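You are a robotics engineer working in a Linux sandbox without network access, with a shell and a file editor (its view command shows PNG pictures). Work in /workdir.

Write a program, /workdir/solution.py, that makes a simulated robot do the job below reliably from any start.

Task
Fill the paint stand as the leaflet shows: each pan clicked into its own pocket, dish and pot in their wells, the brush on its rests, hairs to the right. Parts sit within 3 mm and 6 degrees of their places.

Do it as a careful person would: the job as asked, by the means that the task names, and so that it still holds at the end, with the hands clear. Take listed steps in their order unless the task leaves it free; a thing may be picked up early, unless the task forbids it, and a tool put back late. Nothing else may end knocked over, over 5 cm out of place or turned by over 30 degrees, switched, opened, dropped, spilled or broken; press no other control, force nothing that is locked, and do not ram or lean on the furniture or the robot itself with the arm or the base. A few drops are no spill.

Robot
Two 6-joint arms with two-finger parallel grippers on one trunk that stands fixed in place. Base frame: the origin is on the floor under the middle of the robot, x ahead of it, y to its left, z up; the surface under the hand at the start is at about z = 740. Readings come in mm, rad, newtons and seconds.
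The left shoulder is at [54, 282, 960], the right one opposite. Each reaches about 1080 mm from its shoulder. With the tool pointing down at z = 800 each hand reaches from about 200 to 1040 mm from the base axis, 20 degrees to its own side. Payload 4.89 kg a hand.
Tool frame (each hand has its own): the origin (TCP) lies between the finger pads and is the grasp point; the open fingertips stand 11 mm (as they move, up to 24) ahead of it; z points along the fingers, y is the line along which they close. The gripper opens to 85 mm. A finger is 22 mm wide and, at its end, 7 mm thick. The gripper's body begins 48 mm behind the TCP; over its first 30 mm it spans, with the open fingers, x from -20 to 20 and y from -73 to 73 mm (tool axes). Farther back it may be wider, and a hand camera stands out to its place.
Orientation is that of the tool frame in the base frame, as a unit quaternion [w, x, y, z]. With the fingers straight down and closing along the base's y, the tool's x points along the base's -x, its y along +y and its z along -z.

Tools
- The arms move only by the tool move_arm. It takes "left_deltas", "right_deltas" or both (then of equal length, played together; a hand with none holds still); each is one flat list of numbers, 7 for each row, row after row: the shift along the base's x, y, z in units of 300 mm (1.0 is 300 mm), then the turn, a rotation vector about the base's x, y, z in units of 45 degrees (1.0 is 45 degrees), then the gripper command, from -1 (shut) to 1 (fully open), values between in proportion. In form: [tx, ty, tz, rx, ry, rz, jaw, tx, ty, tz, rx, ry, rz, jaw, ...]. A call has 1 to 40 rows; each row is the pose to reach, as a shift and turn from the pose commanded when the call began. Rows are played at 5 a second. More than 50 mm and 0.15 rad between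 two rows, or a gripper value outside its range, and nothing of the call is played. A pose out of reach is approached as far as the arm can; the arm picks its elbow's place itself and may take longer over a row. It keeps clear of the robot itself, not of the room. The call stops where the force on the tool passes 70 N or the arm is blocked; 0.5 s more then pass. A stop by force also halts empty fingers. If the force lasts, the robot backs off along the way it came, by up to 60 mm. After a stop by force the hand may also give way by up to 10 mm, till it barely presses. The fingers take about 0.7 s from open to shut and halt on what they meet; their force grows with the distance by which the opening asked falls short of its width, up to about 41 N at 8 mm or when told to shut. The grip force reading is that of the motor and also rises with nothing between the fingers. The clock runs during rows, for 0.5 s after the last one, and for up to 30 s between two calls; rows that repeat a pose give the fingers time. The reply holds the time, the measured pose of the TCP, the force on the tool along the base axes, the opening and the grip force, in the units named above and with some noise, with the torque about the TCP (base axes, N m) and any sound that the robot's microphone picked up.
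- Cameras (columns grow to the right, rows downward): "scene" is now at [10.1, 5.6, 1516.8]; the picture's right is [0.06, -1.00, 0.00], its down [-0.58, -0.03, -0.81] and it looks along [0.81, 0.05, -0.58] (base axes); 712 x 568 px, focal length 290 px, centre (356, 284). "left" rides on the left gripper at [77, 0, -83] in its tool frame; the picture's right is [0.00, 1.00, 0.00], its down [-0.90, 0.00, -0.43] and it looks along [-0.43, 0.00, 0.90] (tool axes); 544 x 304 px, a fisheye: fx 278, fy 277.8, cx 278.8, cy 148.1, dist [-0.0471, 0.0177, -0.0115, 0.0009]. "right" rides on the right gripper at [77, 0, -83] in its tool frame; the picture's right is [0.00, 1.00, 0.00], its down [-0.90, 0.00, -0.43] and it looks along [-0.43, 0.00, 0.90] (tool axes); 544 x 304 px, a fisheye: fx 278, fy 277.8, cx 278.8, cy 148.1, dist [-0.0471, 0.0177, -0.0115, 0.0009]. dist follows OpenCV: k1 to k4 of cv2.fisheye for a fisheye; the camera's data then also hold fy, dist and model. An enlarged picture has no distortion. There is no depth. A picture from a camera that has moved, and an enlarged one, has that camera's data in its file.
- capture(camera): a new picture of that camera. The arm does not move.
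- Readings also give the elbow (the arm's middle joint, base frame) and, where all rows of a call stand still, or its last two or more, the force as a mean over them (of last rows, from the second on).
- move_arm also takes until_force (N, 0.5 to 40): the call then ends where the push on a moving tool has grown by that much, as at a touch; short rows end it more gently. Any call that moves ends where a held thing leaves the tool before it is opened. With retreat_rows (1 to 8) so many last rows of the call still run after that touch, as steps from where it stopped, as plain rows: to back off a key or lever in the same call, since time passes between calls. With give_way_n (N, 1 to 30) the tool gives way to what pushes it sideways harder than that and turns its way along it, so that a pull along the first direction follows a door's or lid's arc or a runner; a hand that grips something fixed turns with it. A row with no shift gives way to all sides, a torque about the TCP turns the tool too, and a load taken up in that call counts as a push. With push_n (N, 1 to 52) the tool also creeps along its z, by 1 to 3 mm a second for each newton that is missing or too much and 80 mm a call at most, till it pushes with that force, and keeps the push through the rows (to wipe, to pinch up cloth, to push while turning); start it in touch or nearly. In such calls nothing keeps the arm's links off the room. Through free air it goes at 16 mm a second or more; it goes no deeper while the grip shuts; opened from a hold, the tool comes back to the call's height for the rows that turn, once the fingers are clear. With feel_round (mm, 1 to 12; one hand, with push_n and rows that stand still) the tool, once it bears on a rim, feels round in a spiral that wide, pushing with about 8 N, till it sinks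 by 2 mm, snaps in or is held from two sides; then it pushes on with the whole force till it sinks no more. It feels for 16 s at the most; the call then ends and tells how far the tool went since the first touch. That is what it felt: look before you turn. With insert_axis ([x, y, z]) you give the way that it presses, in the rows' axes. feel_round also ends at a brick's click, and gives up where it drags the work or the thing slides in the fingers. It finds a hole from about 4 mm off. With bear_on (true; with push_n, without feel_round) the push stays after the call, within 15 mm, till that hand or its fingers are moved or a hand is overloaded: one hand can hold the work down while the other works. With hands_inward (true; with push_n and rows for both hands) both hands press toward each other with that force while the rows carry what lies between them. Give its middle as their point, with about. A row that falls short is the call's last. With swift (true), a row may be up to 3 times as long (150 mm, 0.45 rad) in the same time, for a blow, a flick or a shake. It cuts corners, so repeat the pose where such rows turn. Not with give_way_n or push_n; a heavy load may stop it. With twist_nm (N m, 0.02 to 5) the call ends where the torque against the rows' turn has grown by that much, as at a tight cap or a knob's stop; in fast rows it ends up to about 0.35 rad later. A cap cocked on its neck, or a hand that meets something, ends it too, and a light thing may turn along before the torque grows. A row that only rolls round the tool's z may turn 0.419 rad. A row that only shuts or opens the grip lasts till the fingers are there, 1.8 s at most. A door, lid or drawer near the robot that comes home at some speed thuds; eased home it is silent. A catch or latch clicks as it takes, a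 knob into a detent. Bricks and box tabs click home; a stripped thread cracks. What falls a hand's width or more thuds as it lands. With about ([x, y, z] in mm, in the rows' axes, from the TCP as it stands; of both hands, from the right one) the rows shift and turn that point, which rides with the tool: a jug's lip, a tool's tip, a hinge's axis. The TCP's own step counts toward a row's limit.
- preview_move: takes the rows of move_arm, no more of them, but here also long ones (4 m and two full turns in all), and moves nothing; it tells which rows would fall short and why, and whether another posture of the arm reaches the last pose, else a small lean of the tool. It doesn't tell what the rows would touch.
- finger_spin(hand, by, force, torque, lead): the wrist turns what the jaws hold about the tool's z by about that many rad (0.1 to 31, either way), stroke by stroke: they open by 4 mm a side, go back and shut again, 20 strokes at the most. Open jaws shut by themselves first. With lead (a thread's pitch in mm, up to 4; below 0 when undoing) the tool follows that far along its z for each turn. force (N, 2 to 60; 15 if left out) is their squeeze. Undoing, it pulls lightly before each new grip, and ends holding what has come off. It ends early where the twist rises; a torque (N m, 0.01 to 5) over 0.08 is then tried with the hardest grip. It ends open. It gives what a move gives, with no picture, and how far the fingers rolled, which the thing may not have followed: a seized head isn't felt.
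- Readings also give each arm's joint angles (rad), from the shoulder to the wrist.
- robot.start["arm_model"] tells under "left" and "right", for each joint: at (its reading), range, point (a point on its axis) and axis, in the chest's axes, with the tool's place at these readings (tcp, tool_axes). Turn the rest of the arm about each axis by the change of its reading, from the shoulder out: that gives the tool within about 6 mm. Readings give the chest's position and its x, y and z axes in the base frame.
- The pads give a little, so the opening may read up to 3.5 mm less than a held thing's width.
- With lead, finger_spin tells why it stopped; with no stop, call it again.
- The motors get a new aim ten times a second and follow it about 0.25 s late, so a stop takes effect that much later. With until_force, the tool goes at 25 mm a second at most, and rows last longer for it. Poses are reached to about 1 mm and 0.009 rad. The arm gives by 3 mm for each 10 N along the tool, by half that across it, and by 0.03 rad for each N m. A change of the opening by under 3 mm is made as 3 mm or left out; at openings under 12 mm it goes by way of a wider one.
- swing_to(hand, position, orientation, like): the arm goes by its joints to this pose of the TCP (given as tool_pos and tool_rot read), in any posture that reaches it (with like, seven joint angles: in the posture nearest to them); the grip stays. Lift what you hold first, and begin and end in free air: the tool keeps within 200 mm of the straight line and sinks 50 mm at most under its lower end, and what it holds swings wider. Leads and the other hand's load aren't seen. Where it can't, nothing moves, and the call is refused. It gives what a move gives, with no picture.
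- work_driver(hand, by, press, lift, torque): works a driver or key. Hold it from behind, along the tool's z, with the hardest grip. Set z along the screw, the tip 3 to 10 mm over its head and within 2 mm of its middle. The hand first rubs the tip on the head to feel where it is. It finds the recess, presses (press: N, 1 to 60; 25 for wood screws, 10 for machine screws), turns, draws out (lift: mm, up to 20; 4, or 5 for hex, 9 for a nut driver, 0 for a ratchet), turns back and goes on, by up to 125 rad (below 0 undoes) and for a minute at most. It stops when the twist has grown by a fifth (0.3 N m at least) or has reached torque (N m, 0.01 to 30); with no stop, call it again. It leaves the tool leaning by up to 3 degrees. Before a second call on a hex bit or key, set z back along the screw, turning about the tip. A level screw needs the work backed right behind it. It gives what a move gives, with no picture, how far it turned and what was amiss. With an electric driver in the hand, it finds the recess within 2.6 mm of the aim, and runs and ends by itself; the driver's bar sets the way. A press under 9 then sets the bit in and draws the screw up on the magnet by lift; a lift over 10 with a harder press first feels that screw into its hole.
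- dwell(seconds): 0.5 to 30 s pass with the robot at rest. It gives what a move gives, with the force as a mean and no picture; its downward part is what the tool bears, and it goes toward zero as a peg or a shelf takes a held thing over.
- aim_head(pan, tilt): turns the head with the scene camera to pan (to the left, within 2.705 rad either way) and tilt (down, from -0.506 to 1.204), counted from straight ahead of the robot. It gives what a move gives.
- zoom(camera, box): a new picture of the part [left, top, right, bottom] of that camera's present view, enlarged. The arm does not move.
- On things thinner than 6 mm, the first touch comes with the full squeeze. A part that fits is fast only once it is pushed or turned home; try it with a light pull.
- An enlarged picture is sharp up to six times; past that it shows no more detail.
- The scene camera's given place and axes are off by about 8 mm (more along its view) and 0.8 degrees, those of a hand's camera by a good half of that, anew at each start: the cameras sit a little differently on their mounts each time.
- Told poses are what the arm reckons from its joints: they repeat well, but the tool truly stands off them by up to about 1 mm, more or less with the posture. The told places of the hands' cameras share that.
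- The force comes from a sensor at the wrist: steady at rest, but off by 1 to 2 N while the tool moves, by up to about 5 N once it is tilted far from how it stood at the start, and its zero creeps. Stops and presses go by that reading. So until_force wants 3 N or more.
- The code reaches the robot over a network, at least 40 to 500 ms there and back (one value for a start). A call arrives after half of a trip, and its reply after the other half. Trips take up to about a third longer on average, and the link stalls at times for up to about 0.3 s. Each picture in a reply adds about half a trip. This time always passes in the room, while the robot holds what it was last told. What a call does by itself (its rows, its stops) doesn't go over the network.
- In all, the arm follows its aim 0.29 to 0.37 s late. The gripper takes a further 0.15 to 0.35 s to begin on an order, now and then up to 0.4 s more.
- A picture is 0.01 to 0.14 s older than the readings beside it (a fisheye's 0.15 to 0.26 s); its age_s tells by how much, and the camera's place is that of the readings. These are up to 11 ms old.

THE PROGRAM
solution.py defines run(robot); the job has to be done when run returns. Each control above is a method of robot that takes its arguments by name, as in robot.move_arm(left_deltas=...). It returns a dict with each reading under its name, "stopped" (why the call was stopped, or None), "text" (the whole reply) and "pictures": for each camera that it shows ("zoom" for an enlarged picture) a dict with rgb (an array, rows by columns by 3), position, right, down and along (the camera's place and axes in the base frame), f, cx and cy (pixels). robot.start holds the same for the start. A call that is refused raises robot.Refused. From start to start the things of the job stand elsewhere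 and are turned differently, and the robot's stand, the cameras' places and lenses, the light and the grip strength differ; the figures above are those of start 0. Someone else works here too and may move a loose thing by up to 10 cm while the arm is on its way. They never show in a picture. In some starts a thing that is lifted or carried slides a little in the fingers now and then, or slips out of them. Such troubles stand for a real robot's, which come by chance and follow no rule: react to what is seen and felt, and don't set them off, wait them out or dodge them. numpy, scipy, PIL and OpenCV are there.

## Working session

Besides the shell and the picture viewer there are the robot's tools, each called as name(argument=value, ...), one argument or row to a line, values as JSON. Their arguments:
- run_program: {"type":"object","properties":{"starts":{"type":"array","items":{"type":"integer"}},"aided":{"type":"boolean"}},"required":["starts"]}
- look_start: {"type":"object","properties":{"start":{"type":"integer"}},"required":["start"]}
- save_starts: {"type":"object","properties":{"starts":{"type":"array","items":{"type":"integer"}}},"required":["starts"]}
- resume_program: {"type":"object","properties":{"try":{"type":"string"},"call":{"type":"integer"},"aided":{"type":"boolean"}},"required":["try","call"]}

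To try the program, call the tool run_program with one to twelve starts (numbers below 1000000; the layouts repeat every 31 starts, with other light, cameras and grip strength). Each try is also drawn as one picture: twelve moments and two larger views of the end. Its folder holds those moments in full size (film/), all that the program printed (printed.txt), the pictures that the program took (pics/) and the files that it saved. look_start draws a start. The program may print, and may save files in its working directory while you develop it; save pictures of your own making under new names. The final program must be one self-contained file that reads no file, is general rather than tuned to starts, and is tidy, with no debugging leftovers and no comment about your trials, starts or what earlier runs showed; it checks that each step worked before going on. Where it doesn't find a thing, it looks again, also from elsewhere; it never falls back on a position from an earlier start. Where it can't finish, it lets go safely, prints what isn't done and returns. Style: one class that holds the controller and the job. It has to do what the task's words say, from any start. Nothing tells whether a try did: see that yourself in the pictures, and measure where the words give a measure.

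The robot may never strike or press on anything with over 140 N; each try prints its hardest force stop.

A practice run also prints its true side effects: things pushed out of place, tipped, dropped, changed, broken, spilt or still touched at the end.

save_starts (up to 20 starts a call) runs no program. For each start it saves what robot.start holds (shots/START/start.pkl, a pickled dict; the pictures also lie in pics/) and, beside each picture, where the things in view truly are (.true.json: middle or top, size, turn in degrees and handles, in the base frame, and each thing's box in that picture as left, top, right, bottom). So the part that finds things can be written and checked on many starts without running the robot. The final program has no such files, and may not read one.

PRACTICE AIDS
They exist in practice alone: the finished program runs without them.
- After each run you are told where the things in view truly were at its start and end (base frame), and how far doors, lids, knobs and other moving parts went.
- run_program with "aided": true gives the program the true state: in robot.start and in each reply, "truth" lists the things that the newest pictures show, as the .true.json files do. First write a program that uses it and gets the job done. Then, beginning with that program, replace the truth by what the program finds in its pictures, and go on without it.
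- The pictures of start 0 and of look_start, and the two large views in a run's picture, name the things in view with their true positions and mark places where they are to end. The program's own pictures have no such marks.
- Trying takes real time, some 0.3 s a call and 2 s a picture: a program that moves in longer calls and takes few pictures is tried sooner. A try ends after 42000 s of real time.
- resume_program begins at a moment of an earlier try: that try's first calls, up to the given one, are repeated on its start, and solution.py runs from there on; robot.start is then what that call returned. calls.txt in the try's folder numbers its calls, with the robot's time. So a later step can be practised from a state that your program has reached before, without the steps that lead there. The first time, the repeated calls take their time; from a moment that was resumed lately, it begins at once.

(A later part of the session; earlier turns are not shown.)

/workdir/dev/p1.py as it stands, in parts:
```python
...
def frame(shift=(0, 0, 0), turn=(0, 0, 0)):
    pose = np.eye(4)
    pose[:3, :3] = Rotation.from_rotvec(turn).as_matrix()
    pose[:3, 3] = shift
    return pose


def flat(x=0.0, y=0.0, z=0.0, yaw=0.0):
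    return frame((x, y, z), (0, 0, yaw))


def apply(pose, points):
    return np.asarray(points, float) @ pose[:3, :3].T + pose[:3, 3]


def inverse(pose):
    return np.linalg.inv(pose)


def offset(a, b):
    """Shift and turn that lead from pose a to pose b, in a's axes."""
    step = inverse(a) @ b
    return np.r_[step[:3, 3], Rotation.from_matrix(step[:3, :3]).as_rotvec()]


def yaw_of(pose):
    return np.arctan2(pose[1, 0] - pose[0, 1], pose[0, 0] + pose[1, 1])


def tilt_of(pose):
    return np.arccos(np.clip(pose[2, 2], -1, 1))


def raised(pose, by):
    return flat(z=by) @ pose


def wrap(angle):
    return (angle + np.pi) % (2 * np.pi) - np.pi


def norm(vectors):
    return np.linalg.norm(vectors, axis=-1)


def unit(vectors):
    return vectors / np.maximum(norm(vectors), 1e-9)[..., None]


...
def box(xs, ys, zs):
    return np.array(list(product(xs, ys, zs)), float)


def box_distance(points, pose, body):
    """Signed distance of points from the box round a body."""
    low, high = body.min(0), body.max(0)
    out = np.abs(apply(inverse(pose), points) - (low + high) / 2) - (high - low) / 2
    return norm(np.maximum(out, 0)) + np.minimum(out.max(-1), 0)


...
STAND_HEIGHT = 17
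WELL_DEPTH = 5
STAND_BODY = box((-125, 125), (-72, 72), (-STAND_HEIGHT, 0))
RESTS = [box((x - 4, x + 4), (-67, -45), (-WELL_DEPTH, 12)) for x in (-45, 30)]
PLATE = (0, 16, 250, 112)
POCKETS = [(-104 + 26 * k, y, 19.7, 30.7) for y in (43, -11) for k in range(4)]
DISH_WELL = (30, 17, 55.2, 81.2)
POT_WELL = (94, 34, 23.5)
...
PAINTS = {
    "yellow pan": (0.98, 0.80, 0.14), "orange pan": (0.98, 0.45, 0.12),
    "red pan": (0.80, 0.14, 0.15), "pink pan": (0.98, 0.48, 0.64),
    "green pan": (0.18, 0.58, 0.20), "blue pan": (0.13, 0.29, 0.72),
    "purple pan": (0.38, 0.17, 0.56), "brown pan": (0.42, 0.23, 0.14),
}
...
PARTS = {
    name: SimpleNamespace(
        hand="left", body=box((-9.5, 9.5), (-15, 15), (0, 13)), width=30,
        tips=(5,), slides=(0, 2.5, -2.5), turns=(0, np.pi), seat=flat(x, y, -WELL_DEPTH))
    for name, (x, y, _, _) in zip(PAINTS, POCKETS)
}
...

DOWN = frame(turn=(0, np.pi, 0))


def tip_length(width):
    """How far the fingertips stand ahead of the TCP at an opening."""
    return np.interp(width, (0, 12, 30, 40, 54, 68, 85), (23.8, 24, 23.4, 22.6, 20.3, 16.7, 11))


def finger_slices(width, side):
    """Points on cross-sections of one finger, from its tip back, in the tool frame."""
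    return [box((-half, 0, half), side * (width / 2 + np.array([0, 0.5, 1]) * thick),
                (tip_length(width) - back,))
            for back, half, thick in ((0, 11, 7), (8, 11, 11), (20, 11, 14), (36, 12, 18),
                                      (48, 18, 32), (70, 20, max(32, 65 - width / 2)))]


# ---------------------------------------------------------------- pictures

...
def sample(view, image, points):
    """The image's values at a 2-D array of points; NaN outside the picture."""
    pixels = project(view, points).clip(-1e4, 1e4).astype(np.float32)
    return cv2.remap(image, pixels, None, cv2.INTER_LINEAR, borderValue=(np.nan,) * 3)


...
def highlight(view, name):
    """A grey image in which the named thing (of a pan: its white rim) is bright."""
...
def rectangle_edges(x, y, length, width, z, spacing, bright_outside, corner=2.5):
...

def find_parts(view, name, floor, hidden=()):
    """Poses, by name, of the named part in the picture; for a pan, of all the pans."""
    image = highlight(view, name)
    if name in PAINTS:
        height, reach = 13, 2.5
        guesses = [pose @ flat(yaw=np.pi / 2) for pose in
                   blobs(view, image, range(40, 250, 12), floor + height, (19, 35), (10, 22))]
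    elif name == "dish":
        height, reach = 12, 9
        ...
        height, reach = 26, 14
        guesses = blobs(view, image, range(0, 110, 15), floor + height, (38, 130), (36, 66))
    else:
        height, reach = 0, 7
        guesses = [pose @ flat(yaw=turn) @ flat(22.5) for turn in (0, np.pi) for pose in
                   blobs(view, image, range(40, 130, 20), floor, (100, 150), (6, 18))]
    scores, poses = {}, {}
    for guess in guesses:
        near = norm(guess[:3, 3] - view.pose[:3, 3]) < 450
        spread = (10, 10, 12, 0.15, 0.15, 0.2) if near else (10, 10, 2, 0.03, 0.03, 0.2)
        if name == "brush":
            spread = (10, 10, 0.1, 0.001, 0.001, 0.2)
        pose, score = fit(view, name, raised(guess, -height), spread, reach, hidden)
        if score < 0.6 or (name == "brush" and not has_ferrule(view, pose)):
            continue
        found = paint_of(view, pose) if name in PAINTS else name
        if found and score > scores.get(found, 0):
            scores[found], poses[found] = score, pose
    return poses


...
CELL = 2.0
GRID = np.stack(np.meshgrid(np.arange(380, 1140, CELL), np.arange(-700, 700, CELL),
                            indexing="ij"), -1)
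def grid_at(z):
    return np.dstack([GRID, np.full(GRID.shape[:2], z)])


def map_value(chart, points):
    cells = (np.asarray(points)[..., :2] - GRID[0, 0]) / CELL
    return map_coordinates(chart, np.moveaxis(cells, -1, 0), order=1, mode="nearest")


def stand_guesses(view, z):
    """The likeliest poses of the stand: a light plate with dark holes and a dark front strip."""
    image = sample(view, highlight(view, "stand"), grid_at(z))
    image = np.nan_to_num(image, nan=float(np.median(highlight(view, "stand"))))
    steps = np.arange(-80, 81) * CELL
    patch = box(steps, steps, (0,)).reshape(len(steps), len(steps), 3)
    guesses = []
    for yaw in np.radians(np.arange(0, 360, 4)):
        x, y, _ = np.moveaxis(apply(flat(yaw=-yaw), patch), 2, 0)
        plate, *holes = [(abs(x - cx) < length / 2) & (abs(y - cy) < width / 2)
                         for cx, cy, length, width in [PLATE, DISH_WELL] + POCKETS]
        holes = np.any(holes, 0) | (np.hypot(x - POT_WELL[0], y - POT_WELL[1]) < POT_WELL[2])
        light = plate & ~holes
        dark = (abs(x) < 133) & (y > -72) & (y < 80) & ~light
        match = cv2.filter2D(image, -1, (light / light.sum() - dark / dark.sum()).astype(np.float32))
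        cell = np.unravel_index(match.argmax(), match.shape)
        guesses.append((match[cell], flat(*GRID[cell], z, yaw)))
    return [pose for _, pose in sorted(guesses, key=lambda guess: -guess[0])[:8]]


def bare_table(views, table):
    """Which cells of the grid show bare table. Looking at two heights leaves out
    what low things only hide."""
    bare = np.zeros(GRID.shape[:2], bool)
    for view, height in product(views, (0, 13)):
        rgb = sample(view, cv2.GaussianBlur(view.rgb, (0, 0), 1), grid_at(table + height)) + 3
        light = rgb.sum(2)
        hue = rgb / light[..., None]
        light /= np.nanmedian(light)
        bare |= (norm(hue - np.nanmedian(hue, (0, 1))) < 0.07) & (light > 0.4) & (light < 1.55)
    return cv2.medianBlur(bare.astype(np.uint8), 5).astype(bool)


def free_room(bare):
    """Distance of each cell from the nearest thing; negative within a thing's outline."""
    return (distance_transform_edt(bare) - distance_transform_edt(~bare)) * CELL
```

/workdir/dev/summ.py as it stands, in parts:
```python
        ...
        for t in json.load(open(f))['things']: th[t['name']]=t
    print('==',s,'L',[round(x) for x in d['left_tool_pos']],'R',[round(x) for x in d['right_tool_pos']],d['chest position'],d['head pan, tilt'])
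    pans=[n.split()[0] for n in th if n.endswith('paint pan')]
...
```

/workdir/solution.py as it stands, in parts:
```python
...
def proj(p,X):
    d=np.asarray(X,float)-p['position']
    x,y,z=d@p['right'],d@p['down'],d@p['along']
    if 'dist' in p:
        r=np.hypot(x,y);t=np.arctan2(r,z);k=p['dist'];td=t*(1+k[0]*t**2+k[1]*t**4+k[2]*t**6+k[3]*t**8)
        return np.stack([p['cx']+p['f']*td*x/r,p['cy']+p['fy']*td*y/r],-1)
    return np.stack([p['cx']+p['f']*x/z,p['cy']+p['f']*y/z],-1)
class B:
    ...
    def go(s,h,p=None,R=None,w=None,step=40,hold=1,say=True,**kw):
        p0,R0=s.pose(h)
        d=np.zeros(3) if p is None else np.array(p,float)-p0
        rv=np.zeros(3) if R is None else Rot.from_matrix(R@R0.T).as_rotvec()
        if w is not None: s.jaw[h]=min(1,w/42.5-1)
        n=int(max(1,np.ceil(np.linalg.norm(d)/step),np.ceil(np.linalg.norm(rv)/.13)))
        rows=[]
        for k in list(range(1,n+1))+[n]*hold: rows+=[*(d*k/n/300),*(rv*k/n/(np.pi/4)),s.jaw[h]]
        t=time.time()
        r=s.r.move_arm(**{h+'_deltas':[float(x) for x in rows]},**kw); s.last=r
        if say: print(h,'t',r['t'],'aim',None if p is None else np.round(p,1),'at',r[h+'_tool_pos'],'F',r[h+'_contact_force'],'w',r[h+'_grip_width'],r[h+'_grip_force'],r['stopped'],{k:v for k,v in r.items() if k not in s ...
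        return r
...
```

```bash
cd /workdir/dev; cat > ed.py <<'E'
class F:
    def __init__(s,f): s.f=f; s.s=open(f).read()
    def rep(s,a,b):
        assert s.s.count(a)==1,(s.s.count(a),a)
        s.s=s.s.replace(a,b); s.save()
    def between(s,a,b,new):
        i=s.s.index(a);j=s.s.index(b,i);s.s=s.s[:i]+new+s.s[j:]; s.save()
    def save(s): open(s.f,'w').write(s.s)
E
python3 - <<'E'
from ed import F
f=F('p1.py')
f.between('        near = norm(guess','        if score < 0.6','''        guess = raised(guess, -height)
        pose, score = fit(view, name, guess, spread_of(view, name, guess), reach, hidden)
''')
f.rep('def find_parts(','''def spread_of(view, name, pose):
    """How freely a part's pose may be fitted: only a near view tells its height and tilt."""
    if norm(pose[:3, 3] - view.pose[:3, 3]) > 250:
        return 10, 10, 0.1, 0.001, 0.001, 0.2
    return (10, 10, 8, 0.001, 0.002, 0.2) if name == "brush" else (10, 10, 12, 0.2, 0.2, 0.2)


def find_parts(''')
f.between('def stand_guesses','def bare_table','''def stand_guesses(view, z, filled):
    """The likeliest poses of the stand: a light plate with dark holes and a dark front strip."""
    image = sample(view, highlight(view, "stand"), grid_at(z))
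    image = np.nan_to_num(image, nan=float(np.median(highlight(view, "stand"))))
    steps = np.arange(-80, 81) * CELL
    patch = box(steps, steps, (0,)).reshape(len(steps), len(steps), 3)
    x, y = patch[..., 0], patch[..., 1]
    plate, *holes = [(abs(x - cx) < length / 2) & (abs(y - cy) < width / 2)
                     for cx, cy, length, width in [PLATE, DISH_WELL] + POCKETS]
    light = plate & ~np.any(holes, 0) & (np.hypot(x - POT_WELL[0], y - POT_WELL[1]) > POT_WELL[2])
    dark = (abs(x) < 133) & (y > -72) & (y < 80) & ~light
    for name in filled:
        dark &= box_distance(patch, PARTS[name].seat, PARTS[name].body) > 1
    pattern = (light / light.sum() - dark / dark.sum()).astype(np.float32)
    guesses = []
    for degrees in range(0, 360, 3):
        turned = cv2.warpAffine(pattern, cv2.getRotationMatrix2D((80, 80), degrees, 1), pattern.shape)
        match = cv2.filter2D(image, -1, turned)
        cell = np.unravel_index(match.argmax(), match.shape)
        guesses.append((match[cell], flat(*GRID[cell], z, np.radians(degrees))))
    return [pose for _, pose in sorted(guesses, key=lambda guess: -guess[0])[:12]]


''')
f.rep('DOWN = frame(turn=(0, np.pi, 0))\n','''# Where the fingers can hold the stand: the fingertips' place in its frame, the width
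# between them, and the part that has to be in for it.
STAND_HOLDS = (
    [(flat(x, y, -4, np.pi / 2), width, None) for x, y, width in
     ((-6.9, -11, 18.5), (91.3, -6, 67.4), (-119.4, -11, 11.2), (-119.4, 43, 11.2))]
    + [(flat(DISH_WELL[0], -8, 4, np.pi / 2), 54, "dish")]
    + [(raised(PARTS[name].seat, 7), 30, name) for name in PAINTS])

TRAY_RIM = 13       # heights above the table
TRAY_RESTS = 25
TRAVEL = 80         # of the fingertips of an empty hand

DOWN = frame(turn=(0, np.pi, 0))
SIDES = {"left": 1, "right": -1}
WRIST_OFFSET, WRIST_LINK, HAND_LENGTH = 133, 100, 242
LONGEST_STRETCH = 812           # from an arm's first joint to its wrist
EASY_REACH, FAR_REACH = 835, 895    # of an upright hand, from the arm's first axis
''')
E
cat > p2.py <<'E'


def camera_pose(picture):
    axes = np.c_[picture["right"], picture["down"], picture["along"]]
    return frame(picture["position"], Rotation.from_matrix(axes).as_rotvec())


def levelled(pose):
    return flat(*pose[:3, 3], yaw_of(pose))


def mismatch(name, a, b):
    """How far two poses of a part are apart: the shift of its top, and the least turn."""
    part = PARTS[name]
    top = (0, 0, part.body[:, 2].max())
    turn = (tilt_of(inverse(a) @ b) if name == "pot" else
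            min(norm(offset(a @ flat(yaw=turn), b)[3:]) for turn in part.turns))
    return apply(b, top) - apply(a, top), turn


class PaintStandJob:
    """The robot's controller and the job. A step that fails raises RuntimeError."""

    def __init__(self, robot):
        self.robot = robot
        self.readings = dict(robot.start)
        self.snaps = 0
        self.aim = {hand: self.tool(hand)[:3, 3] for hand in SIDES}
        self.opening = {hand: 85 for hand in SIDES}
        self.shoulder = {hand: np.add(robot.start["chest position"],
                                      robot.start["arm_model"][hand]["point"][0]
                                      @ np.array(robot.start["chest axes"])) for hand in SIDES}
        self.lenses = dict(robot.start["pictures"])
        self.brackets = {hand: inverse(self.tool(hand)) @ camera_pose(self.lenses[hand])
                         for hand in SIDES}
        self.mounts = {camera: np.eye(4) for camera in self.lenses}
        self.table = 740.0
        self.bare = None        # map of the bare table, the stand counted as bare
        self.stand = None
        self.home = None        # where the stand stood before it was drawn near
        self.seen = {}          # last known poses of the loose parts
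        self.done = []
        self.held = None        # pose of the held part in the tool frame
        self.holding = None

    # ------------------------------------------------------------ moving

    def call(self, control, **arguments):
        reply = getattr(self.robot, control)(**arguments)
        self.readings.update(reply)
        self.snaps += any(sound in str(reply.get("heard")) for sound in ("snap", "click"))
        return reply

    def tool(self, hand):
        w, x, y, z = self.readings[f"{hand}_tool_rot"]
        return frame(self.readings[f"{hand}_tool_pos"], Rotation.from_quat((x, y, z, w)).as_rotvec())

    def distance(self, hand, points):
        return norm(points[..., :2] - self.shoulder[hand][:2])

    def posture(self, hand, pose):
        """The arm's heading and stretch, and the wrist's roll, for a tool pose."""
        wrist = apply(pose, (0, 0, -HAND_LENGTH)) - self.shoulder[hand]
        heading = (np.arctan2(wrist[1], wrist[0])
                   + SIDES[hand] * np.arcsin(min(1, WRIST_OFFSET / norm(wrist[:2]))))
        across = np.array([-np.sin(heading), np.cos(heading), 0])
        joint = wrist - (wrist @ across) * across - WRIST_LINK * unit(np.cross(pose[:3, 2], across))
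        return SimpleNamespace(heading=heading, stretch=norm(joint),
                               roll=wrap(yaw_of(pose @ DOWN) - heading))

    def coordinates(self, hand, pose):
        """A tool pose as place, lean and a yaw that stays within the wrist's range."""
        posture = self.posture(hand, pose)
        yaw = posture.heading + posture.roll
        return np.r_[offset(np.eye(4), pose @ DOWN @ flat(yaw=-yaw)), yaw]

    def move(self, hand, goal=None, opening=None, step=40, settle=2, **options):
        """Move straight to a pose, step mm a row. Tells whether the move was stopped."""
        if opening is not None:
            self.opening[hand] = min(opening, 85)
        start = self.tool(hand)
        start[:3, 3] = self.aim[hand]
        first = self.coordinates(hand, start)
        way = 0 * first if goal is None else self.coordinates(hand, goal) - first
        count = int(max(norm(way[:3]) / step, (norm(way[3:6]) + abs(way[6])) / 0.13)) + 1
        shares = np.r_[np.arange(1, count + 1) / count, np.ones(settle)]
        poses = [frame(c[:3], c[3:6]) @ flat(yaw=c[6]) @ DOWN for c in first + np.outer(shares, way)]
        for k in range(0, len(poses), 22):
            rows = [np.r_[(pose[:3, 3] - start[:3, 3]) / 300,
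                          start[:3, :3] @ offset(start, pose)[3:] / (np.pi / 4),
                          self.opening[hand] / 42.5 - 1] for pose in poses[k:k + 22]]
            reply = self.call("move_arm", **{f"{hand}_deltas": np.ravel(rows).tolist()}, **options)
            if reply["stopped"]:
                self.aim[hand] = self.tool(hand)[:3, 3]
                return True
            start = poses[k:k + 22][-1]
        # Rows count from the commanded pose, which the readings show only within their play.
        error = self.tool(hand)[:3, 3] - start[:3, 3]
        self.aim[hand] = start[:3, 3] + error * (1 if norm(error) > 1.2 else 0.25 * way.any())
        return False

    def go(self, hand, goal, opening=None, step=40):
        """Move through free air and make sure of arriving."""
        for _ in range(3):
            stopped = self.move(hand, goal, opening, step)
            self.check_hold(hand, stopped)
            if stopped:
                raise RuntimeError(f"the {hand} hand was stopped: {self.readings['stopped']}")
            if norm(self.tool(hand)[:3, 3] - goal[:3, 3]) <= 1.2:
                return
        if norm(self.tool(hand)[:3, 3] - goal[:3, 3]) > 5:
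            raise RuntimeError(f"the {hand} hand does not reach")

    def rise(self, hand, tips):
        """Lift the hand until its fingertips are so high above the table."""
        lack = self.table + tips + tip_length(0) - self.tool(hand)[2, 3]
        if lack > 2:
            self.go(hand, self.within_reach(hand, raised(self.tool(hand), lack)))

    def within_reach(self, hand, pose):
        """The pose, drawn toward the arm as far as its reach demands."""
        inward = unit(self.shoulder[hand][:2] - pose[:2, 3])
        return flat(*inward * max(0, self.posture(hand, pose).stretch - LONGEST_STRETCH)) @ pose

    def travel(self, hand, goal, opening):
        """Take the empty hand to a pose, above everything on the way."""
        step = offset(self.tool(hand), goal)
        if norm(step[:2]) > 25 or norm(step[3:]) > 0.3:
            self.rise(hand, TRAVEL)
            lack = self.table + TRAVEL + tip_length(0) - goal[2, 3]
            if lack > 5:
                self.go(hand, self.within_reach(hand, raised(goal, lack)), opening)
        self.go(hand, goal, opening)

    def park(self, hand):
        """Take a hand out of the other's way and out of the head's view."""
        goal = flat(480, 430 * SIDES[hand], self.table + 230) @ DOWN
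        if norm(self.tool(hand)[:3, 3] - goal[:3, 3]) > 10:
            self.rise(hand, 130)
            self.go(hand, goal, step=25 if self.holding else 45)

    def lower(self, hand, goal):
        """Go down gently to a pose or a touch. Tells whether the hand was stopped."""
        return self.move(hand, goal, step=2, settle=1, until_force=5)

    def set_fingers(self, hand, opening):
        self.move(hand, opening=opening, settle=5)
        return self.readings[f"{hand}_grip_width"]

    def check_hold(self, hand, stopped=False):
        name = self.holding
        if name is None or PARTS[name].hand != hand:
            return
        width = self.set_fingers(hand, 0) if stopped else self.readings[f"{hand}_grip_width"]
        if width < 4:
            self.holding = None
            lost = self.tool(hand) @ self.held
            self.seen[name] = flat(*lost[:2, 3], self.table + 5, yaw_of(lost))
            raise RuntimeError("it slipped out of the fingers")

    # ------------------------------------------------------------ looking

    def look(self, camera, middle, radius):
        """An enlarged, calibrated view of what lies within radius of a point."""
        lens = self.lenses[camera]
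        place = camera_pose(lens) if camera == "scene" else self.tool(camera) @ self.brackets[camera]
        local = apply(inverse(place @ self.mounts[camera]), middle)
        if camera == "scene":
            aside, half = local[:2] / local[2], radius / local[2] * np.array([1, 0.75])
        else:
            aside = unit(local[:2]) * np.arctan2(norm(local[:2]), local[2])
            half = np.arctan(radius / norm(local))
        size = np.array(lens["rgb"].shape[1::-1])
        pixel = np.clip(aside * lens["f"] + (lens["cx"], lens["cy"]), 25, size - 25)
        half = np.minimum(half * lens["f"], np.minimum(pixel, size - pixel))
        if camera != "scene":
            half[1] = min(half[1], 25)      # its enlargements are square anyway
        corners = np.r_[pixel - half, pixel + half].round().astype(int).tolist()
        picture = self.call("zoom", camera=camera, box=corners)["pictures"]["zoom"]
        return SimpleNamespace(
            rgb=cv2.GaussianBlur(np.asarray(picture["rgb"], np.float32), (0, 0), 0.6),
            pose=camera_pose(picture) @ self.mounts[camera], f=picture["f"],
            centre=np.array([picture["cx"], picture["cy"]]) - 0.5)

    def fingers(self):
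        return [apply(self.tool(hand), np.vstack(slices[k:k + 2]))
                for hand, side in product(SIDES, (-1, 1))
                for slices in [finger_slices(self.readings[f"{hand}_grip_width"], side)]
                for k in range(len(slices) - 1)]

    def parts(self, stand=None):
        """The poses of all parts whose places are known."""
        stand = self.stand if stand is None else stand
        poses = {**self.seen, **{name: stand @ PARTS[name].seat for name in self.done}}
        if self.holding:
            poses[self.holding] = self.tool(PARTS[self.holding].hand) @ self.held
        return poses

    def stand_in(self, view, anywhere=True):
        """The stand's pose in a view, or None."""
        def guesses():
            if self.stand is not None:
                yield flat(*self.stand[:2, 3], self.table + STAND_HEIGHT, yaw_of(self.stand))
            if anywhere:
                yield from stand_guesses(view, self.table + STAND_HEIGHT, self.done)

        for guess in guesses():
            hidden = (self.fingers() + [apply(guess, rest) for rest in RESTS]
                      + [apply(pose, PARTS[name].body * 1.08) for name, pose in self.parts(guess).items()])
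            pose, score = fit(view, "stand", guess, (15, 15, 10, 0.015, 0.015, 0.05), 5, hidden)
            if score > 0.72:
                return pose
        return None

    def find_stand(self):
        """Find the stand with the head camera, the hands out of its view."""
        for hand in SIDES:
            self.park(hand)
        for y, radius in ((0, 330), (200, 300), (-200, 300), (0, 520)):
            pose = self.stand_in(self.look("scene", (780, y, self.table), radius))
            if pose is not None:
                self.stand = pose
                return
        raise RuntimeError("the stand is not to be seen")

    def measure_stand(self, hand, point):
        """Measure the stand with a hand camera. Tells whether it is where it was thought to be."""
        before = self.stand
        pose = self.stand_in(self.look(hand, point, 95), anywhere=False)
        if pose is None:
            pose = self.stand_in(self.look(hand, point, 220))
        if pose is None:
            self.find_stand()
            return False
        self.stand = pose
        return norm(apply(pose, STAND_BODY) - apply(before, STAND_BODY)).max() < 8

    def survey(self):
        """Map the table and find the loose parts with the head camera."""
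        self.find_stand()
        views = [self.look("scene", (x, y, self.table), radius) for x, y, radius in
                 ((800, 330, 250), (800, 0, 250), (800, -330, 250), (620, 300, 380), (620, -300, 380))]
        self.bare = bare_table(views, self.table)
        self.bare |= box_distance(grid_at(self.table + 8), levelled(self.stand), STAND_BODY) < 7
        for view in reversed(views):
            self.note_parts(view, PARTS)

    def note_parts(self, view, names, floor=None):
        """Note where the view shows loose parts of the named kinds. Gives their names."""
        found = {}
        for name in {"pan" if name in PAINTS else name: name for name in names}.values():
            level = self.table + (19 if name == "brush" else 4) if floor is None else floor
            found.update(find_parts(view, name, level, self.fingers()))
        found = {name: pose for name, pose in found.items() if name not in self.done
                 and -8 < pose[2, 3] - self.table < 50 and 350 < pose[0, 3] < 1100}
        self.seen.update(found)
        return list(found)

    def search(self, name):
        """Find a part anew: with the head, then with the hand from place to place."""
        self.survey()
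        hand = PARTS[name].hand
        for x, y in ((820, 280), (650, 280), (650, 0), (800, 0), (800, 480), (650, -220)):
            if name in self.seen:
                return
            above = flat(x, y * SIDES[hand], self.table + 200) @ DOWN
            self.travel(hand, self.within_reach(hand, above), 85)
            self.note_parts(self.look(hand, (x + 20, y * SIDES[hand], self.table), 170), [name])
        if name not in self.seen:
            raise RuntimeError("it is not to be seen")

    # ------------------------------------------------------------ calibrating

    def feel_table(self, hand):
        """Touch a bare spot of the table to learn its height."""
        cost = norm(GRID - (600, 200 * SIDES[hand])) - 10 * np.minimum(free_room(self.bare), 80)
        spot = flat(*GRID[np.unravel_index(cost.argmin(), cost.shape)],
                    self.table + tip_length(15)) @ DOWN
        self.travel(hand, raised(spot, 22), 15)
        if not self.lower(hand, raised(spot, -30)):
            raise RuntimeError("the table is not to be felt")
        self.table = self.tool(hand)[2, 3] - tip_length(15)

    def calibrate_hand(self, hand):
        """Find how the hand's camera sits, from views of the stand with the wrist turned."""
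        for _ in range(3):
            sights = []
            for roll in (-1.7, 0, 1.7):
                above = self.within_reach(hand, flat(*self.stand[:2, 3], self.table + 230) @ DOWN)
                yaw = self.posture(hand, above).heading + roll
                above = flat(*above[:2, 3], self.table + 170, yaw) @ DOWN @ flat(15)
                self.travel(hand, self.within_reach(hand, above), 85)
                view = self.look(hand, self.stand[:3, 3], 170)
                pose = self.stand_in(view)
                if pose is not None:
                    self.stand = pose
                    sights.append((view.pose @ inverse(self.mounts[hand]), inverse(view.pose) @ pose))

            def gaps(x):
                stand = apply(flat(x[6], x[7], self.table + STAND_HEIGHT, x[8]), STAND_BODY)
                return np.ravel([apply(camera @ frame(x[:3], x[3:6]) @ sight, STAND_BODY) - stand
                                 for camera, sight in sights])

            if len(sights) == 3:
                best = least_squares(gaps, np.r_[np.zeros(6), self.stand[:2, 3], yaw_of(self.stand)])
                if np.abs(best.fun).max() < 3:
                    self.mounts[hand] = frame(best.x[:3], best.x[3:6])
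                    self.stand = flat(*best.x[6:8], self.table + STAND_HEIGHT, best.x[8])
                    return
            self.find_stand()
        raise RuntimeError(f"the {hand} camera's views of the stand do not agree")

    def calibrate(self):
        self.call("aim_head", pan=0.0, tilt=0.78)
        self.lenses["scene"] = self.call("capture", camera="scene")["pictures"]["scene"]
        self.survey()
        for hand in ("right", "left"):
            self.feel_table(hand)
            self.calibrate_hand(hand)
            self.park(hand)
        known = self.stand
        self.find_stand()
        head = camera_pose(self.lenses["scene"])
        self.mounts["scene"] = inverse(head) @ known @ inverse(self.stand) @ head
        self.stand = known
        self.seen.clear()

    # ------------------------------------------------------------ choosing grips

    def leaned(self, hand, tips, width):
        """The tool pose that puts the fingertips at a place, leaning about the line
        along which they close if the arm needs that to reach; and that lean."""
        for lean in sorted(np.radians(np.arange(-36, 37, 3)), key=abs):
            pose = (raised(tips, 11 * abs(np.sin(lean))) @ frame(turn=(0, lean, 0))
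                    @ flat(z=tip_length(width)) @ DOWN)
            if self.posture(hand, raised(pose, 20)).stretch <= LONGEST_STRETCH:
                return pose, abs(lean)
        return pose, np.inf

    def clearance(self, tool, opening, but=None):
        """The least distance of the open fingers from the parts, all but one."""
        points = apply(tool, np.vstack(finger_slices(opening, -1) + finger_slices(opening, 1)))
        return min([box_distance(points, pose, PARTS[name].body).min()
                    for name, pose in self.parts().items() if name != but], default=99)

    def plan_grip(self, name, spurned):
        """The best grip on a part. Only a proper one will do to put it in;
        any other serves to move it to where it can be gripped properly."""
        part, pose = PARTS[name], self.seen[name]
        top = part.body[:, 2].max()
        base = flat(*apply(pose, (0, 0, top)) - (0, 0, top), yaw_of(pose))
        ways = [(turn, part.width, slide, tips, 0) for turn, slide, tips in
                product(part.turns if name == "pot" else (0, np.pi), part.slides, part.tips)]
        if name in PAINTS:
            ways += [(k * np.pi / 2, (30, 19)[k % 2], slide * (1, 1.7)[k % 2], tips, 8 + tips)
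                     for k, slide, tips in product(range(4), (0, 5, -5, 9, -9), (4, 10))]
        room = free_room(self.bare)
        grips = []
        for turn, width, slide, tips, cost in ways:
            hold = base @ (flat(slide, 0, tips, turn) if width == part.width
                           else flat(yaw=turn) @ flat(slide, 0, tips))
            tool, lean = self.leaned(part.hand, hold, width)
            opening = width + (6 if name in PAINTS else 11)
            gap = self.clearance(tool, opening, name)
            if name != "brush" and hold[2, 3] < self.table + TRAY_RIM - 1:
                ends = np.vstack([finger_slices(opening, side)[0] for side in (-1, 1)])
                gap = min(gap, np.abs(map_value(room, apply(tool, ends)) + 4).min() - 4)
            rolls = [abs(self.posture(part.hand, tool).roll),
                     abs(self.posture(part.hand, self.seat_for(name, inverse(tool) @ base)
                                      @ inverse(base) @ tool).roll)]
            proper = cost == 0 and lean == 0 and tilt_of(pose) < 0.12
            cost += (0.1 * abs(slide - part.slides[0]) + 0.2 * abs(tips - part.tips[0]) + 40 * lean
                     + 12 * max(0, 1.5 - gap) + max(rolls) + 200 * max(0, max(rolls) - 2.7)
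                     + 25 * sum(norm(offset(tool, other)[:3]) < 3
                                and abs(tool[:3, 1] @ other[:3, 1]) > 0.95 for other in spurned))
            grips.append(SimpleNamespace(tool=tool, width=width, opening=opening, proper=proper, cost=cost))
        best = min(grips, key=lambda grip: grip.cost)
        if np.isinf(best.cost):
            raise RuntimeError("it lies out of reach")
        return best

    def seat_for(self, name, held):
        """The part's place in the stand, of its like turns the easiest for the wrist."""
        part = PARTS[name]
        return min((self.stand @ part.seat @ flat(yaw=turn) for turn in part.turns),
                   key=lambda seat: abs(self.posture(part.hand, seat @ inverse(held)).roll))

    # ------------------------------------------------------------ handling a part

    def sight(self, name, spurned):
        """Hover over a part until it is seen where it was expected. Gives the grip for it."""
        part = PARTS[name]
        size = norm(part.body[:, :2]).max()
        for _ in range(5):
            if name not in self.seen:
                self.search(name)
            grip = self.plan_grip(name, spurned)
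            expected = self.seen.pop(name)
            above = raised(grip.tool, max(45, self.table + TRAVEL + 20 - grip.tool[2, 3]))
            self.travel(part.hand, self.within_reach(part.hand, above), grip.opening)
            for radius in (size + 40, 170):
                view = self.look(part.hand, expected[:3, 3], radius)
                if name in self.note_parts(view, [name], expected[2, 3]):
                    shift, turn = mismatch(name, expected, self.seen[name])
                    if norm(shift) < 12 and turn < 0.25:
                        return self.plan_grip(name, spurned)
                    break
        raise RuntimeError("it is not where it was seen")

    def pick(self, name, grip):
        """Take hold of a part, after a last look from just above it."""
        part, pose = PARTS[name], self.seen[name]
        hand = part.hand
        depth = apply(pose, part.body)[:, 2].max() - (grip.tool[2, 3] - tip_length(grip.width))
        self.travel(hand, raised(grip.tool, depth + 8), grip.opening)
        fresh = self.measure_part(name, pose)
        if fresh is None:
            raise RuntimeError("it has moved")
        tool = flat(*mismatch(name, pose, fresh)[0]) @ grip.tool
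        self.seen[name] = fresh
        if self.lower(hand, tool):
            if self.tool(hand)[2, 3] - tool[2, 3] > depth - 3:
                raise RuntimeError("the fingers met something")
            self.move(hand, raised(self.tool(hand), 1))
        if abs(self.set_fingers(hand, 0) - grip.width) > 4:
            self.set_fingers(hand, grip.opening)
            raise RuntimeError("the fingers missed it")
        self.holding, self.held = name, flat(y=-offset(self.tool(hand), fresh)[1]) @ inverse(self.tool(hand)) @ fresh

    def measure_part(self, name, pose):
        """The exact pose of a part that is close before the hand's camera, or None."""
        part = PARTS[name]
        view = self.look(part.hand, apply(pose, (0, 0, part.body[:, 2].max())),
                         1.15 * norm(part.body[:, :2]).max() + 8)
        fresh, score = fit(view, name, pose, spread_of(view, name, pose), 3, self.fingers())
        if score < 0.75:
            fresh = find_parts(view, name, pose[2, 3], self.fingers()).get(name)
        if fresh is None:
            return None
        return min((fresh @ flat(yaw=turn) for turn in part.turns),
                   key=lambda like: norm(offset(pose, like)[3:]))

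    def carry(self, name, target):
        """Carry the held part to a pose, no higher than what lies on the way demands."""
        part = PARTS[name]
        start = self.tool(part.hand) @ self.held
        stations = [target]
        if norm(target[:2, 3] - start[:2, 3]) > 6 or abs(wrap(yaw_of(target) - yaw_of(start))) > 0.15:
            way = np.linspace(start[:3, 3], target[:3, 3], 40)
            things = [(self.stand, body) for body in [STAND_BODY] + RESTS]
            things += [(pose, PARTS[other].body) for other, pose in self.parts().items() if other != name]
            height = self.table + (TRAY_RIM if name in PAINTS else TRAY_RESTS)
            for pose, body in things:
                way[:, 2] = apply(pose, body)[:, 2].max()
                if box_distance(way, pose, body).min() < norm(part.body[:, :2]).max() + 30:
                    height = max(height, way[0, 2])
            height += 8 - part.body[:, 2].min()
            stations = [raised(start, max(0, height - start[2, 3])),
                        raised(target, max(0, height - target[2, 3])), target]
        for station in stations:
            self.go(part.hand, self.within_reach(part.hand, station @ inverse(self.held)), step=22)

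    def release(self, name):
        hand = PARTS[name].hand
        self.seen[name] = self.tool(hand) @ self.held
        self.holding = None
        self.set_fingers(hand, self.readings[f"{hand}_grip_width"] + 7)
        self.go(hand, self.within_reach(hand, raised(self.tool(hand), 30)), step=12)

    def set_aside(self, name):
        """Put the held part down at the nearest place with room all round it."""
        part = PARTS[name]
        pose = self.tool(part.hand) @ self.held
        cells = grid_at(self.table + 10)
        room = free_room(self.bare)
        away = norm(GRID - pose[:2, 3])
        if name in PAINTS:
            room = np.where(away < 90, np.abs(room + 4) - 4, room)      # in its tray will do, too
        room = np.minimum(room, box_distance(cells, self.stand, STAND_BODY))
        for other, place in self.parts().items():
            if other != name:
                room = np.minimum(room, box_distance(cells, place, PARTS[other].body))
        cost = (away + 30 * np.maximum(0, norm(part.body[:, :2]).max() + 14 - room)
                + 30 * np.maximum(0, self.distance(part.hand, GRID) - FAR_REACH + 10))
        cell = np.unravel_index(cost.argmin(), cost.shape)
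        target = flat(*GRID[cell], self.table - part.body[:, 2].min(), yaw_of(pose))
        self.carry(name, raised(target, 10))
        self.check_hold(part.hand, self.lower(part.hand, raised(target, -6) @ inverse(self.held)))
        self.release(name)

    def insert(self, name):
        """Line the held part up over its place by sight, lower it in and let go."""
        part = PARTS[name]
        hand = part.hand
        seat = inverse(self.stand) @ self.seat_for(name, self.held)
        high, low = WELL_DEPTH + 16, WELL_DEPTH + 4
        height = high
        for _ in range(8):
            if self.distance(hand, (self.stand @ seat)[:3, 3]) > FAR_REACH + 10:
                break
            self.carry(name, raised(self.stand @ seat, height))
            if not self.measure_stand(hand, (self.stand @ seat)[:3, 3]):
                height = high
                continue
            pose = self.measure_part(name, self.tool(hand) @ self.held)
            if pose is None:
                self.check_hold(hand, True)
                break
            self.held = inverse(self.tool(hand)) @ pose
            if tilt_of(DOWN @ self.held) > 0.2:
                break
            shift, turn = mismatch(name, pose, self.stand @ seat)
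            if height == high or norm(shift[:2]) > 1.5 or turn > 0.04:
                height = low
                continue
            goal = self.stand @ seat @ inverse(self.held)
            self.move(hand, raised(goal, WELL_DEPTH + 1.5), settle=0)
            self.lower(hand, raised(goal, -5))
            self.check_hold(hand)
            if self.tool(hand)[2, 3] - goal[2, 3] < WELL_DEPTH - 1.8:
                self.release(name)
                return
        self.set_aside(name)
        raise RuntimeError("it could not be lined up with its place")

    def sits(self, name):
        """Whether a part just seen from above is in its place."""
        part = PARTS[name]
        if box_distance(self.seen[name][:3, 3], self.stand, STAND_BODY) > 20:
            return False
        self.measure_stand(part.hand, self.seen[name][:3, 3])
        shift, turn = mismatch(name, self.stand @ part.seat, self.seen[name])
        if name in PAINTS:
            return norm(shift[:2]) < 2 and shift[2] < 3.3 and turn < 0.15
        return norm(shift) < 1.8 and turn < 0.06

    def click(self, name, snaps):
        """Press on a pan that sits in its pocket until it is heard to snap home."""
        hand, opening = PARTS[name].hand, 14
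        seat = self.seat_for(name, DOWN)
        tool = raised(seat, 13 + tip_length(opening)) @ DOWN
        if self.snaps == snaps:
            self.travel(hand, raised(tool, 7), opening)
            if self.lower(hand, raised(tool, -4)):
                for force in (30, 40, 50):
                    if self.snaps == snaps:
                        self.move(hand, settle=7, push_n=force, give_way_n=3)
            self.go(hand, raised(self.tool(hand), 30), step=10)
        if self.snaps == snaps:
            raise RuntimeError("it did not click")

    def fit_part(self, name):
        """Get one part into its place, trying again after a mishap."""
        hand = PARTS[name].hand
        snaps, spurned = self.snaps, []
        for _ in range(10):
            try:
                self.draw_stand_near()
                self.park("left" if hand == "right" else "right")
                grip = self.sight(name, spurned)
                if self.sits(name):
                    if name in PAINTS:
                        self.click(name, snaps)
                    self.done.append(name)
                    del self.seen[name]
                    return
                spurned.append(grip.tool)
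                self.pick(name, grip)
                spurned.pop()
                if grip.proper:
                    self.insert(name)
                else:
                    self.set_aside(name)
            except (RuntimeError, self.robot.Refused) as trouble:
                print(f"{name}: {trouble}")
                self.let_go(hand)

    def let_go(self, hand):
        """Put down what the hand holds and lift it clear, as far as that can be done."""
        for step in (lambda: self.holding and self.set_aside(self.holding),
                     lambda: self.holding and self.release(self.holding),
                     lambda: self.rise(hand, TRAVEL)):
            try:
                step()
            except (RuntimeError, self.robot.Refused) as trouble:
                print(f"while letting go: {trouble}")

    # ------------------------------------------------------------ moving the stand

    def crowding(self, shifts):
        """For each straight shift of the stand, by how much it would come too near other things."""
        room = free_room(self.bare)
        outline = apply(self.stand, rectangle_edges(0, 0, 250, 144, 0, 14, False, corner=0)[:, 0])
        way = shifts[:, None, None] * np.linspace(0, 1, 16)[:, None, None]
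        gaps = map_value(room, outline[:, :2] + way).min(2)
        return np.maximum(0, min(15, gaps[0, 0]) - gaps).max(1)

    def slide_stand(self, goal):
        """Pinch the stand and slide it over the table to a pose, or as near as an arm reaches."""
        holds = []
        for hand, (place, width, name), turn in product(SIDES, STAND_HOLDS, (0, np.pi)):
            tool, lean = self.leaned(hand, self.stand @ place @ flat(yaw=turn), width)
            if (name is None or name in self.done) and self.clearance(tool, width + 8, name) > 1:
                hold = inverse(self.stand) @ tool
                ends = [self.posture(hand, stand @ hold) for stand in (self.stand, goal)]
                cost = (300 * lean + max(0, ends[1].stretch - LONGEST_STRETCH) + 0.1 * norm(place[:2, 3])
                        + 0.1 * max(end.stretch for end in ends) + max(abs(end.roll) for end in ends))
                holds.append((cost, hand, hold, width))
        cost, hand, hold, width = min(holds, key=lambda option: option[0])
        if np.isinf(cost):
            raise RuntimeError("the stand is out of reach")
        self.travel(hand, self.within_reach(hand, raised(self.stand @ hold, 65)), width + 8)
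        for height in (65, 14):
            self.go(hand, self.within_reach(hand, raised(self.stand @ hold, height)))
            if not self.measure_stand(hand, apply(self.stand, (*hold[:2, 3], 0))):
                raise RuntimeError("the stand has moved")
        self.lower(hand, self.stand @ hold)
        try:
            if abs(self.set_fingers(hand, 0) - width) > 4:
                raise RuntimeError("the fingers missed the stand")
            start = self.tool(hand)
            slide = flat(*goal[:2, 3], self.stand[2, 3], yaw_of(goal)) @ inverse(levelled(self.stand))
            self.move(hand, self.within_reach(hand, slide @ start), step=5, until_force=15)
            self.stand = self.tool(hand) @ inverse(start) @ self.stand
        finally:
            self.set_fingers(hand, width + 8)
            self.go(hand, self.within_reach(hand, raised(self.tool(hand), 20)), step=10)
            self.rise(hand, TRAVEL)
        self.survey()

    def draw_stand_near(self):
        """Slide the stand to where the arms reach all places that are still to be filled."""
        def farthest(shifts):
            return np.max([self.distance(part.hand, (self.stand @ part.seat)[:2, 3] + shifts)
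                           for name, part in PARTS.items() if name not in self.done], 0)

        for _ in range(3):
            if farthest(np.zeros(2)) <= FAR_REACH:
                return
            self.survey()
            if self.home is None:
                self.home = self.stand
            shifts = box(np.arange(-350, 1, 10), np.arange(-160, 161, 10), (0,))[:, :2]
            cost = (np.maximum(0, farthest(shifts) - EASY_REACH) + 0.1 * norm(shifts)
                    + 5 * np.maximum(0, farthest(shifts) - FAR_REACH + 10) + 8 * self.crowding(shifts))
            self.slide_stand(flat(*shifts[cost.argmin()]) @ self.stand)
        if farthest(np.zeros(2)) > FAR_REACH:
            raise RuntimeError("the stand could not be drawn within reach")

    def put_stand_back(self):
        for _ in range(3):
            try:
                self.survey()
                if self.home is None or norm(self.home[:2, 3] - self.stand[:2, 3]) < 35:
                    return
                aside = box(np.arange(-24, 25, 4), np.arange(-24, 25, 4), (0,))[:, :2]
                cost = norm(aside) + 3 * self.crowding(self.home[:2, 3] - self.stand[:2, 3] + aside)
                self.slide_stand(flat(*aside[cost.argmin()]) @ self.home)
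            except (RuntimeError, self.robot.Refused) as trouble:
                print(f"putting the stand back: {trouble}")

    # ------------------------------------------------------------ the job

    def run(self):
        try:
            self.calibrate()
            self.survey()
            for name in PARTS:
                self.fit_part(name)
            self.put_stand_back()
            for hand in SIDES:
                self.park(hand)
        except (RuntimeError, self.robot.Refused) as trouble:
            print(f"Stopping: {trouble}")
            for hand in SIDES:
                self.let_go(hand)
        missing = [name for name in PARTS if name not in self.done]
        print("Not done: " + ", ".join(missing) if missing else "The stand is filled.")


def run(robot):
    PaintStandJob(robot).run()
E
cat > hook.py <<'E'


# ---- dev logging
np.set_printoptions(precision=2,suppress=True,linewidth=200)
def _d(P): return 'None' if P is None else f"{P[:3,3]} y{np.degrees(yaw_of(P)):.1f} t{np.degrees(tilt_of(P)):.1f}"
def _s(x):
    if isinstance(x,np.ndarray) and x.shape==(4,4): return _d(x if x[2,2]>0 else x@DOWN)
    if isinstance(x,SimpleNamespace): return 'view' if hasattr(x,'rgb') else ' '.join(f'{k}={_s(v)}' for k,v in vars(x).items())
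    if isinstance(x,float): return f'{x:.2f}'
    if isinstance(x,list) and x and not isinstance(x[0],str): return f'[{len(x)}]'
    return str(x)
_J=PaintStandJob; _st=SimpleNamespace(n=0,depth=0,job=None,snap={})
import pickle,copy
def _wrap(name):
    f=getattr(_J,name)
    def g(self,*a,**k):
        if name in('fit_part','put_stand_back','sight','insert','slide_stand','review'):
            _st.snap[(_st.n,name)]=copy.deepcopy({k:v for k,v in vars(self).items() if k not in('robot','readings','lenses')}); pickle.dump(_st.snap,open('state.pkl','wb'))
        print('.'*_st.depth+f"> {name}({', '.join(map(_s,a))}) #{_st.n} t{self.readings['t']}"); _st.depth+=1
        try: r=f(self,*a,**k)
        finally: _st.depth-=1
        x=''
        if name in('calibrate_hand',): x=f"mount {offset(np.eye(4),self.mounts[a[0]])*[1,1,1,1e3,1e3,1e3]} table {self.table:.2f}"
        if name=='calibrate': x=f"mount {offset(np.eye(4),self.mounts['scene'])*[1,1,1,1e3,1e3,1e3]}"
        if name in('calibrate_hand','measure_stand','find_stand'): x+=' stand '+_d(self.stand)
        if name=='survey':
            x='; '.join(f"{n.split()[0]} {P[:3,3].round()} {np.degrees(yaw_of(P)):.0f}" for n,P in self.seen.items()); cv2.imwrite(f'bare{_st.n:03d}.png',self.bare[::-1,::-1].astype(np.uint8)*255)
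        if name=='sight': x=' seen '+_d(self.seen[a[0]])
        if name=='sits' and a[0] in self.seen:
            m=mismatch(a[0],self.stand@PARTS[a[0]].seat,self.seen[a[0]]);x=f'SITS {a[0]} {m[0]@self.stand[:3,:3]} {np.degrees(m[1]):.1f}' if norm(m[0])<30 else ''
        if name=='measure_part' and r is not None: x=f' delta {offset(a[1],r)*[1,1,1,57.3,57.3,57.3]}'
        if r is not None or x: print('.'*_st.depth+f"< {name} {_s(r) if r is not None else ''} {x}")
        return r
    setattr(_J,name,g)
for _n in 'calibrate calibrate_hand survey search find_stand measure_stand measure_part sight pick insert sits click fit_part set_aside slide_stand put_stand_back release review right_up'.split():
    if hasattr(_J,_n): _wrap(_n)
_call=_J.call
def _c(self,control,**k):
    r=_call(self,control,**k); _st.n+=1
    if control=='move_arm':
        h='left' if 'left_deltas' in k else 'right'
        ex={a[:24]:str(b)[:60] for a,b in r.items() if a not in self.robot.start and 'allow' not in a and 'mean' not in a and 'by as much' not in str(b)}
        if len(k)>1 or ex or r['stopped']: print('.'*_st.depth+f"  #{_st.n} {h}",{a:b for a,b in k.items() if 'deltas' not in a},r[h+'_tool_pos'],'F',r[h+'_contact_force'],'w',r[h+'_grip_width'],'STOP' if r['stopped'] else '',ex or '')
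    elif 'heard' in r: print('heard in',control,r['heard'])
    return r
_J.call=_c
_fit=fit
def fit(view,name,*a,**k):
    r=_fit(view,name,*a,**k)
    if name=='stand' and r[1]<.9: print(f'   stand score {r[1]:.2f} #{_st.n}')
    return r
def run(robot):
    try: PaintStandJob(robot).run()
    except Exception:
        import traceback; print(traceback.format_exc()[-1500:]); raise
    print(' '*2500)
E
cat > build.sh <<'E'
#!/bin/bash
cd /workdir/dev; cat p1.py p2.py > sol.py
if [ "$1" = dev ]; then cat sol.py hook.py $2 > ../solution.py; else cp sol.py ../solution.py; fi
python3 -c "import runpy;runpy.run_path('../solution.py')"; wc -l ../solution.py; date
E
chmod +x build.sh; ./build.sh dev
```

```text
1183 ../solution.py
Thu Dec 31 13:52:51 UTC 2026
```

run_program(
  starts=[0],
)

```text
start 0: the program ran to its end; ended at 1585 s after 1387 calls; force stops 0; side effects: none; picture: runs/010_start0/film.png
truly, at the start (base frame, mm): wooden paint stand middle [852.0, -36.0, 754.0], turned -86.0 degrees; enamel mixing dish middle [879.0, -280.0, 753.0], turned -90.0 degrees; enamel water pot middle [877.0, -380.0, 770.0], turned -94.0 degrees; red mop brush middle [766.0, -323.0, 759.0], turned -94.0 degrees; yellow paint pan middle [830.0, 185.0, 750.0], turned -135.0 degrees; orange paint pan middle [806.0, 351.0, 750.0], turned 96.0 degrees; red paint pan middle [911.0, 255.0, 750.0], turned -97.0 degrees; pink paint pan middle [755.0, 218.0, 750.0], turned 23.0 degrees; green paint pan middle [830.0, 292.0, 750.0], turned 100.0 degrees; blue paint pan middle [908.0, 186.0, 750.0], turned 120.0 degrees; purple paint pan middle [781.0, 278.0, 750.0], turned -106.0 degrees; brown paint pan middle [921.0, 313.0, 750.0], turned -105.0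 degrees; paint pan tray middle [846.0, 267.0, 746.0], turned -100.0 degrees; yellow t-shirt middle [829.0, 562.0, 778.0], its own corners (two of the hem, then the upper outer ends) [[772.0, 566.0, 745.0], [810.0, 560.0, 745.0], [854.0, 466.0, 745.0], [782.0, 641.0, 745.0]], the middle of its top edge [924.0, 555.0, 745.0], 20% lying open; plywood shirt bin middle [830.0, 555.0, 765.0], turned -90.0 degrees
truly, at the end (base frame, mm): wooden paint stand middle [852.0, -36.0, 754.0], turned -86.0 degrees; enamel mixing dish middle [879.0, -280.0, 753.0], turned -90.0 degrees; enamel water pot middle [877.0, -380.0, 770.0], turned -94.0 degrees; red mop brush middle [766.0, -323.0, 759.0], turned -94.0 degrees; yellow paint pan middle [830.0, 185.0, 750.0], turned -135.0 degrees; orange paint pan middle [806.0, 351.0, 750.0], turned 96.0 degrees; red paint pan middle [911.0, 255.0, 750.0], turned -97.0 degrees; pink paint pan middle [755.0, 218.0, 750.0], turned 23.0 degrees; green paint pan middle [830.0, 292.0, 750.0], turned 100.0 degrees; blue paint pan middle [908.0, 186.0, 750.0], turned 120.0 degrees; purple paint pan middle [781.0, 278.0, 750.0], turned -106.0 degrees; brown paint pan middle [921.0, 313.0, 750.0], turned -105.0 degrees; yellow t-shirt middle [829.0, 562.0, 778.0], its own corners (two of the hem, then the upper outer ends) [[772.0, 566.0, 745.0], [810.0, 560.0, 745.0], [854.0, 466.0, 745.0], [782.0, 641.0, 745.0]], the middle of its top edge [924.0, 555.0, 745.0], 20% lying open; plywood shirt bin middle [830.0, 555.0, 765.0], turned -90.0 degrees; water pot tray middle [841.0, -327.0, 750.0], turned -94.0 degrees
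```

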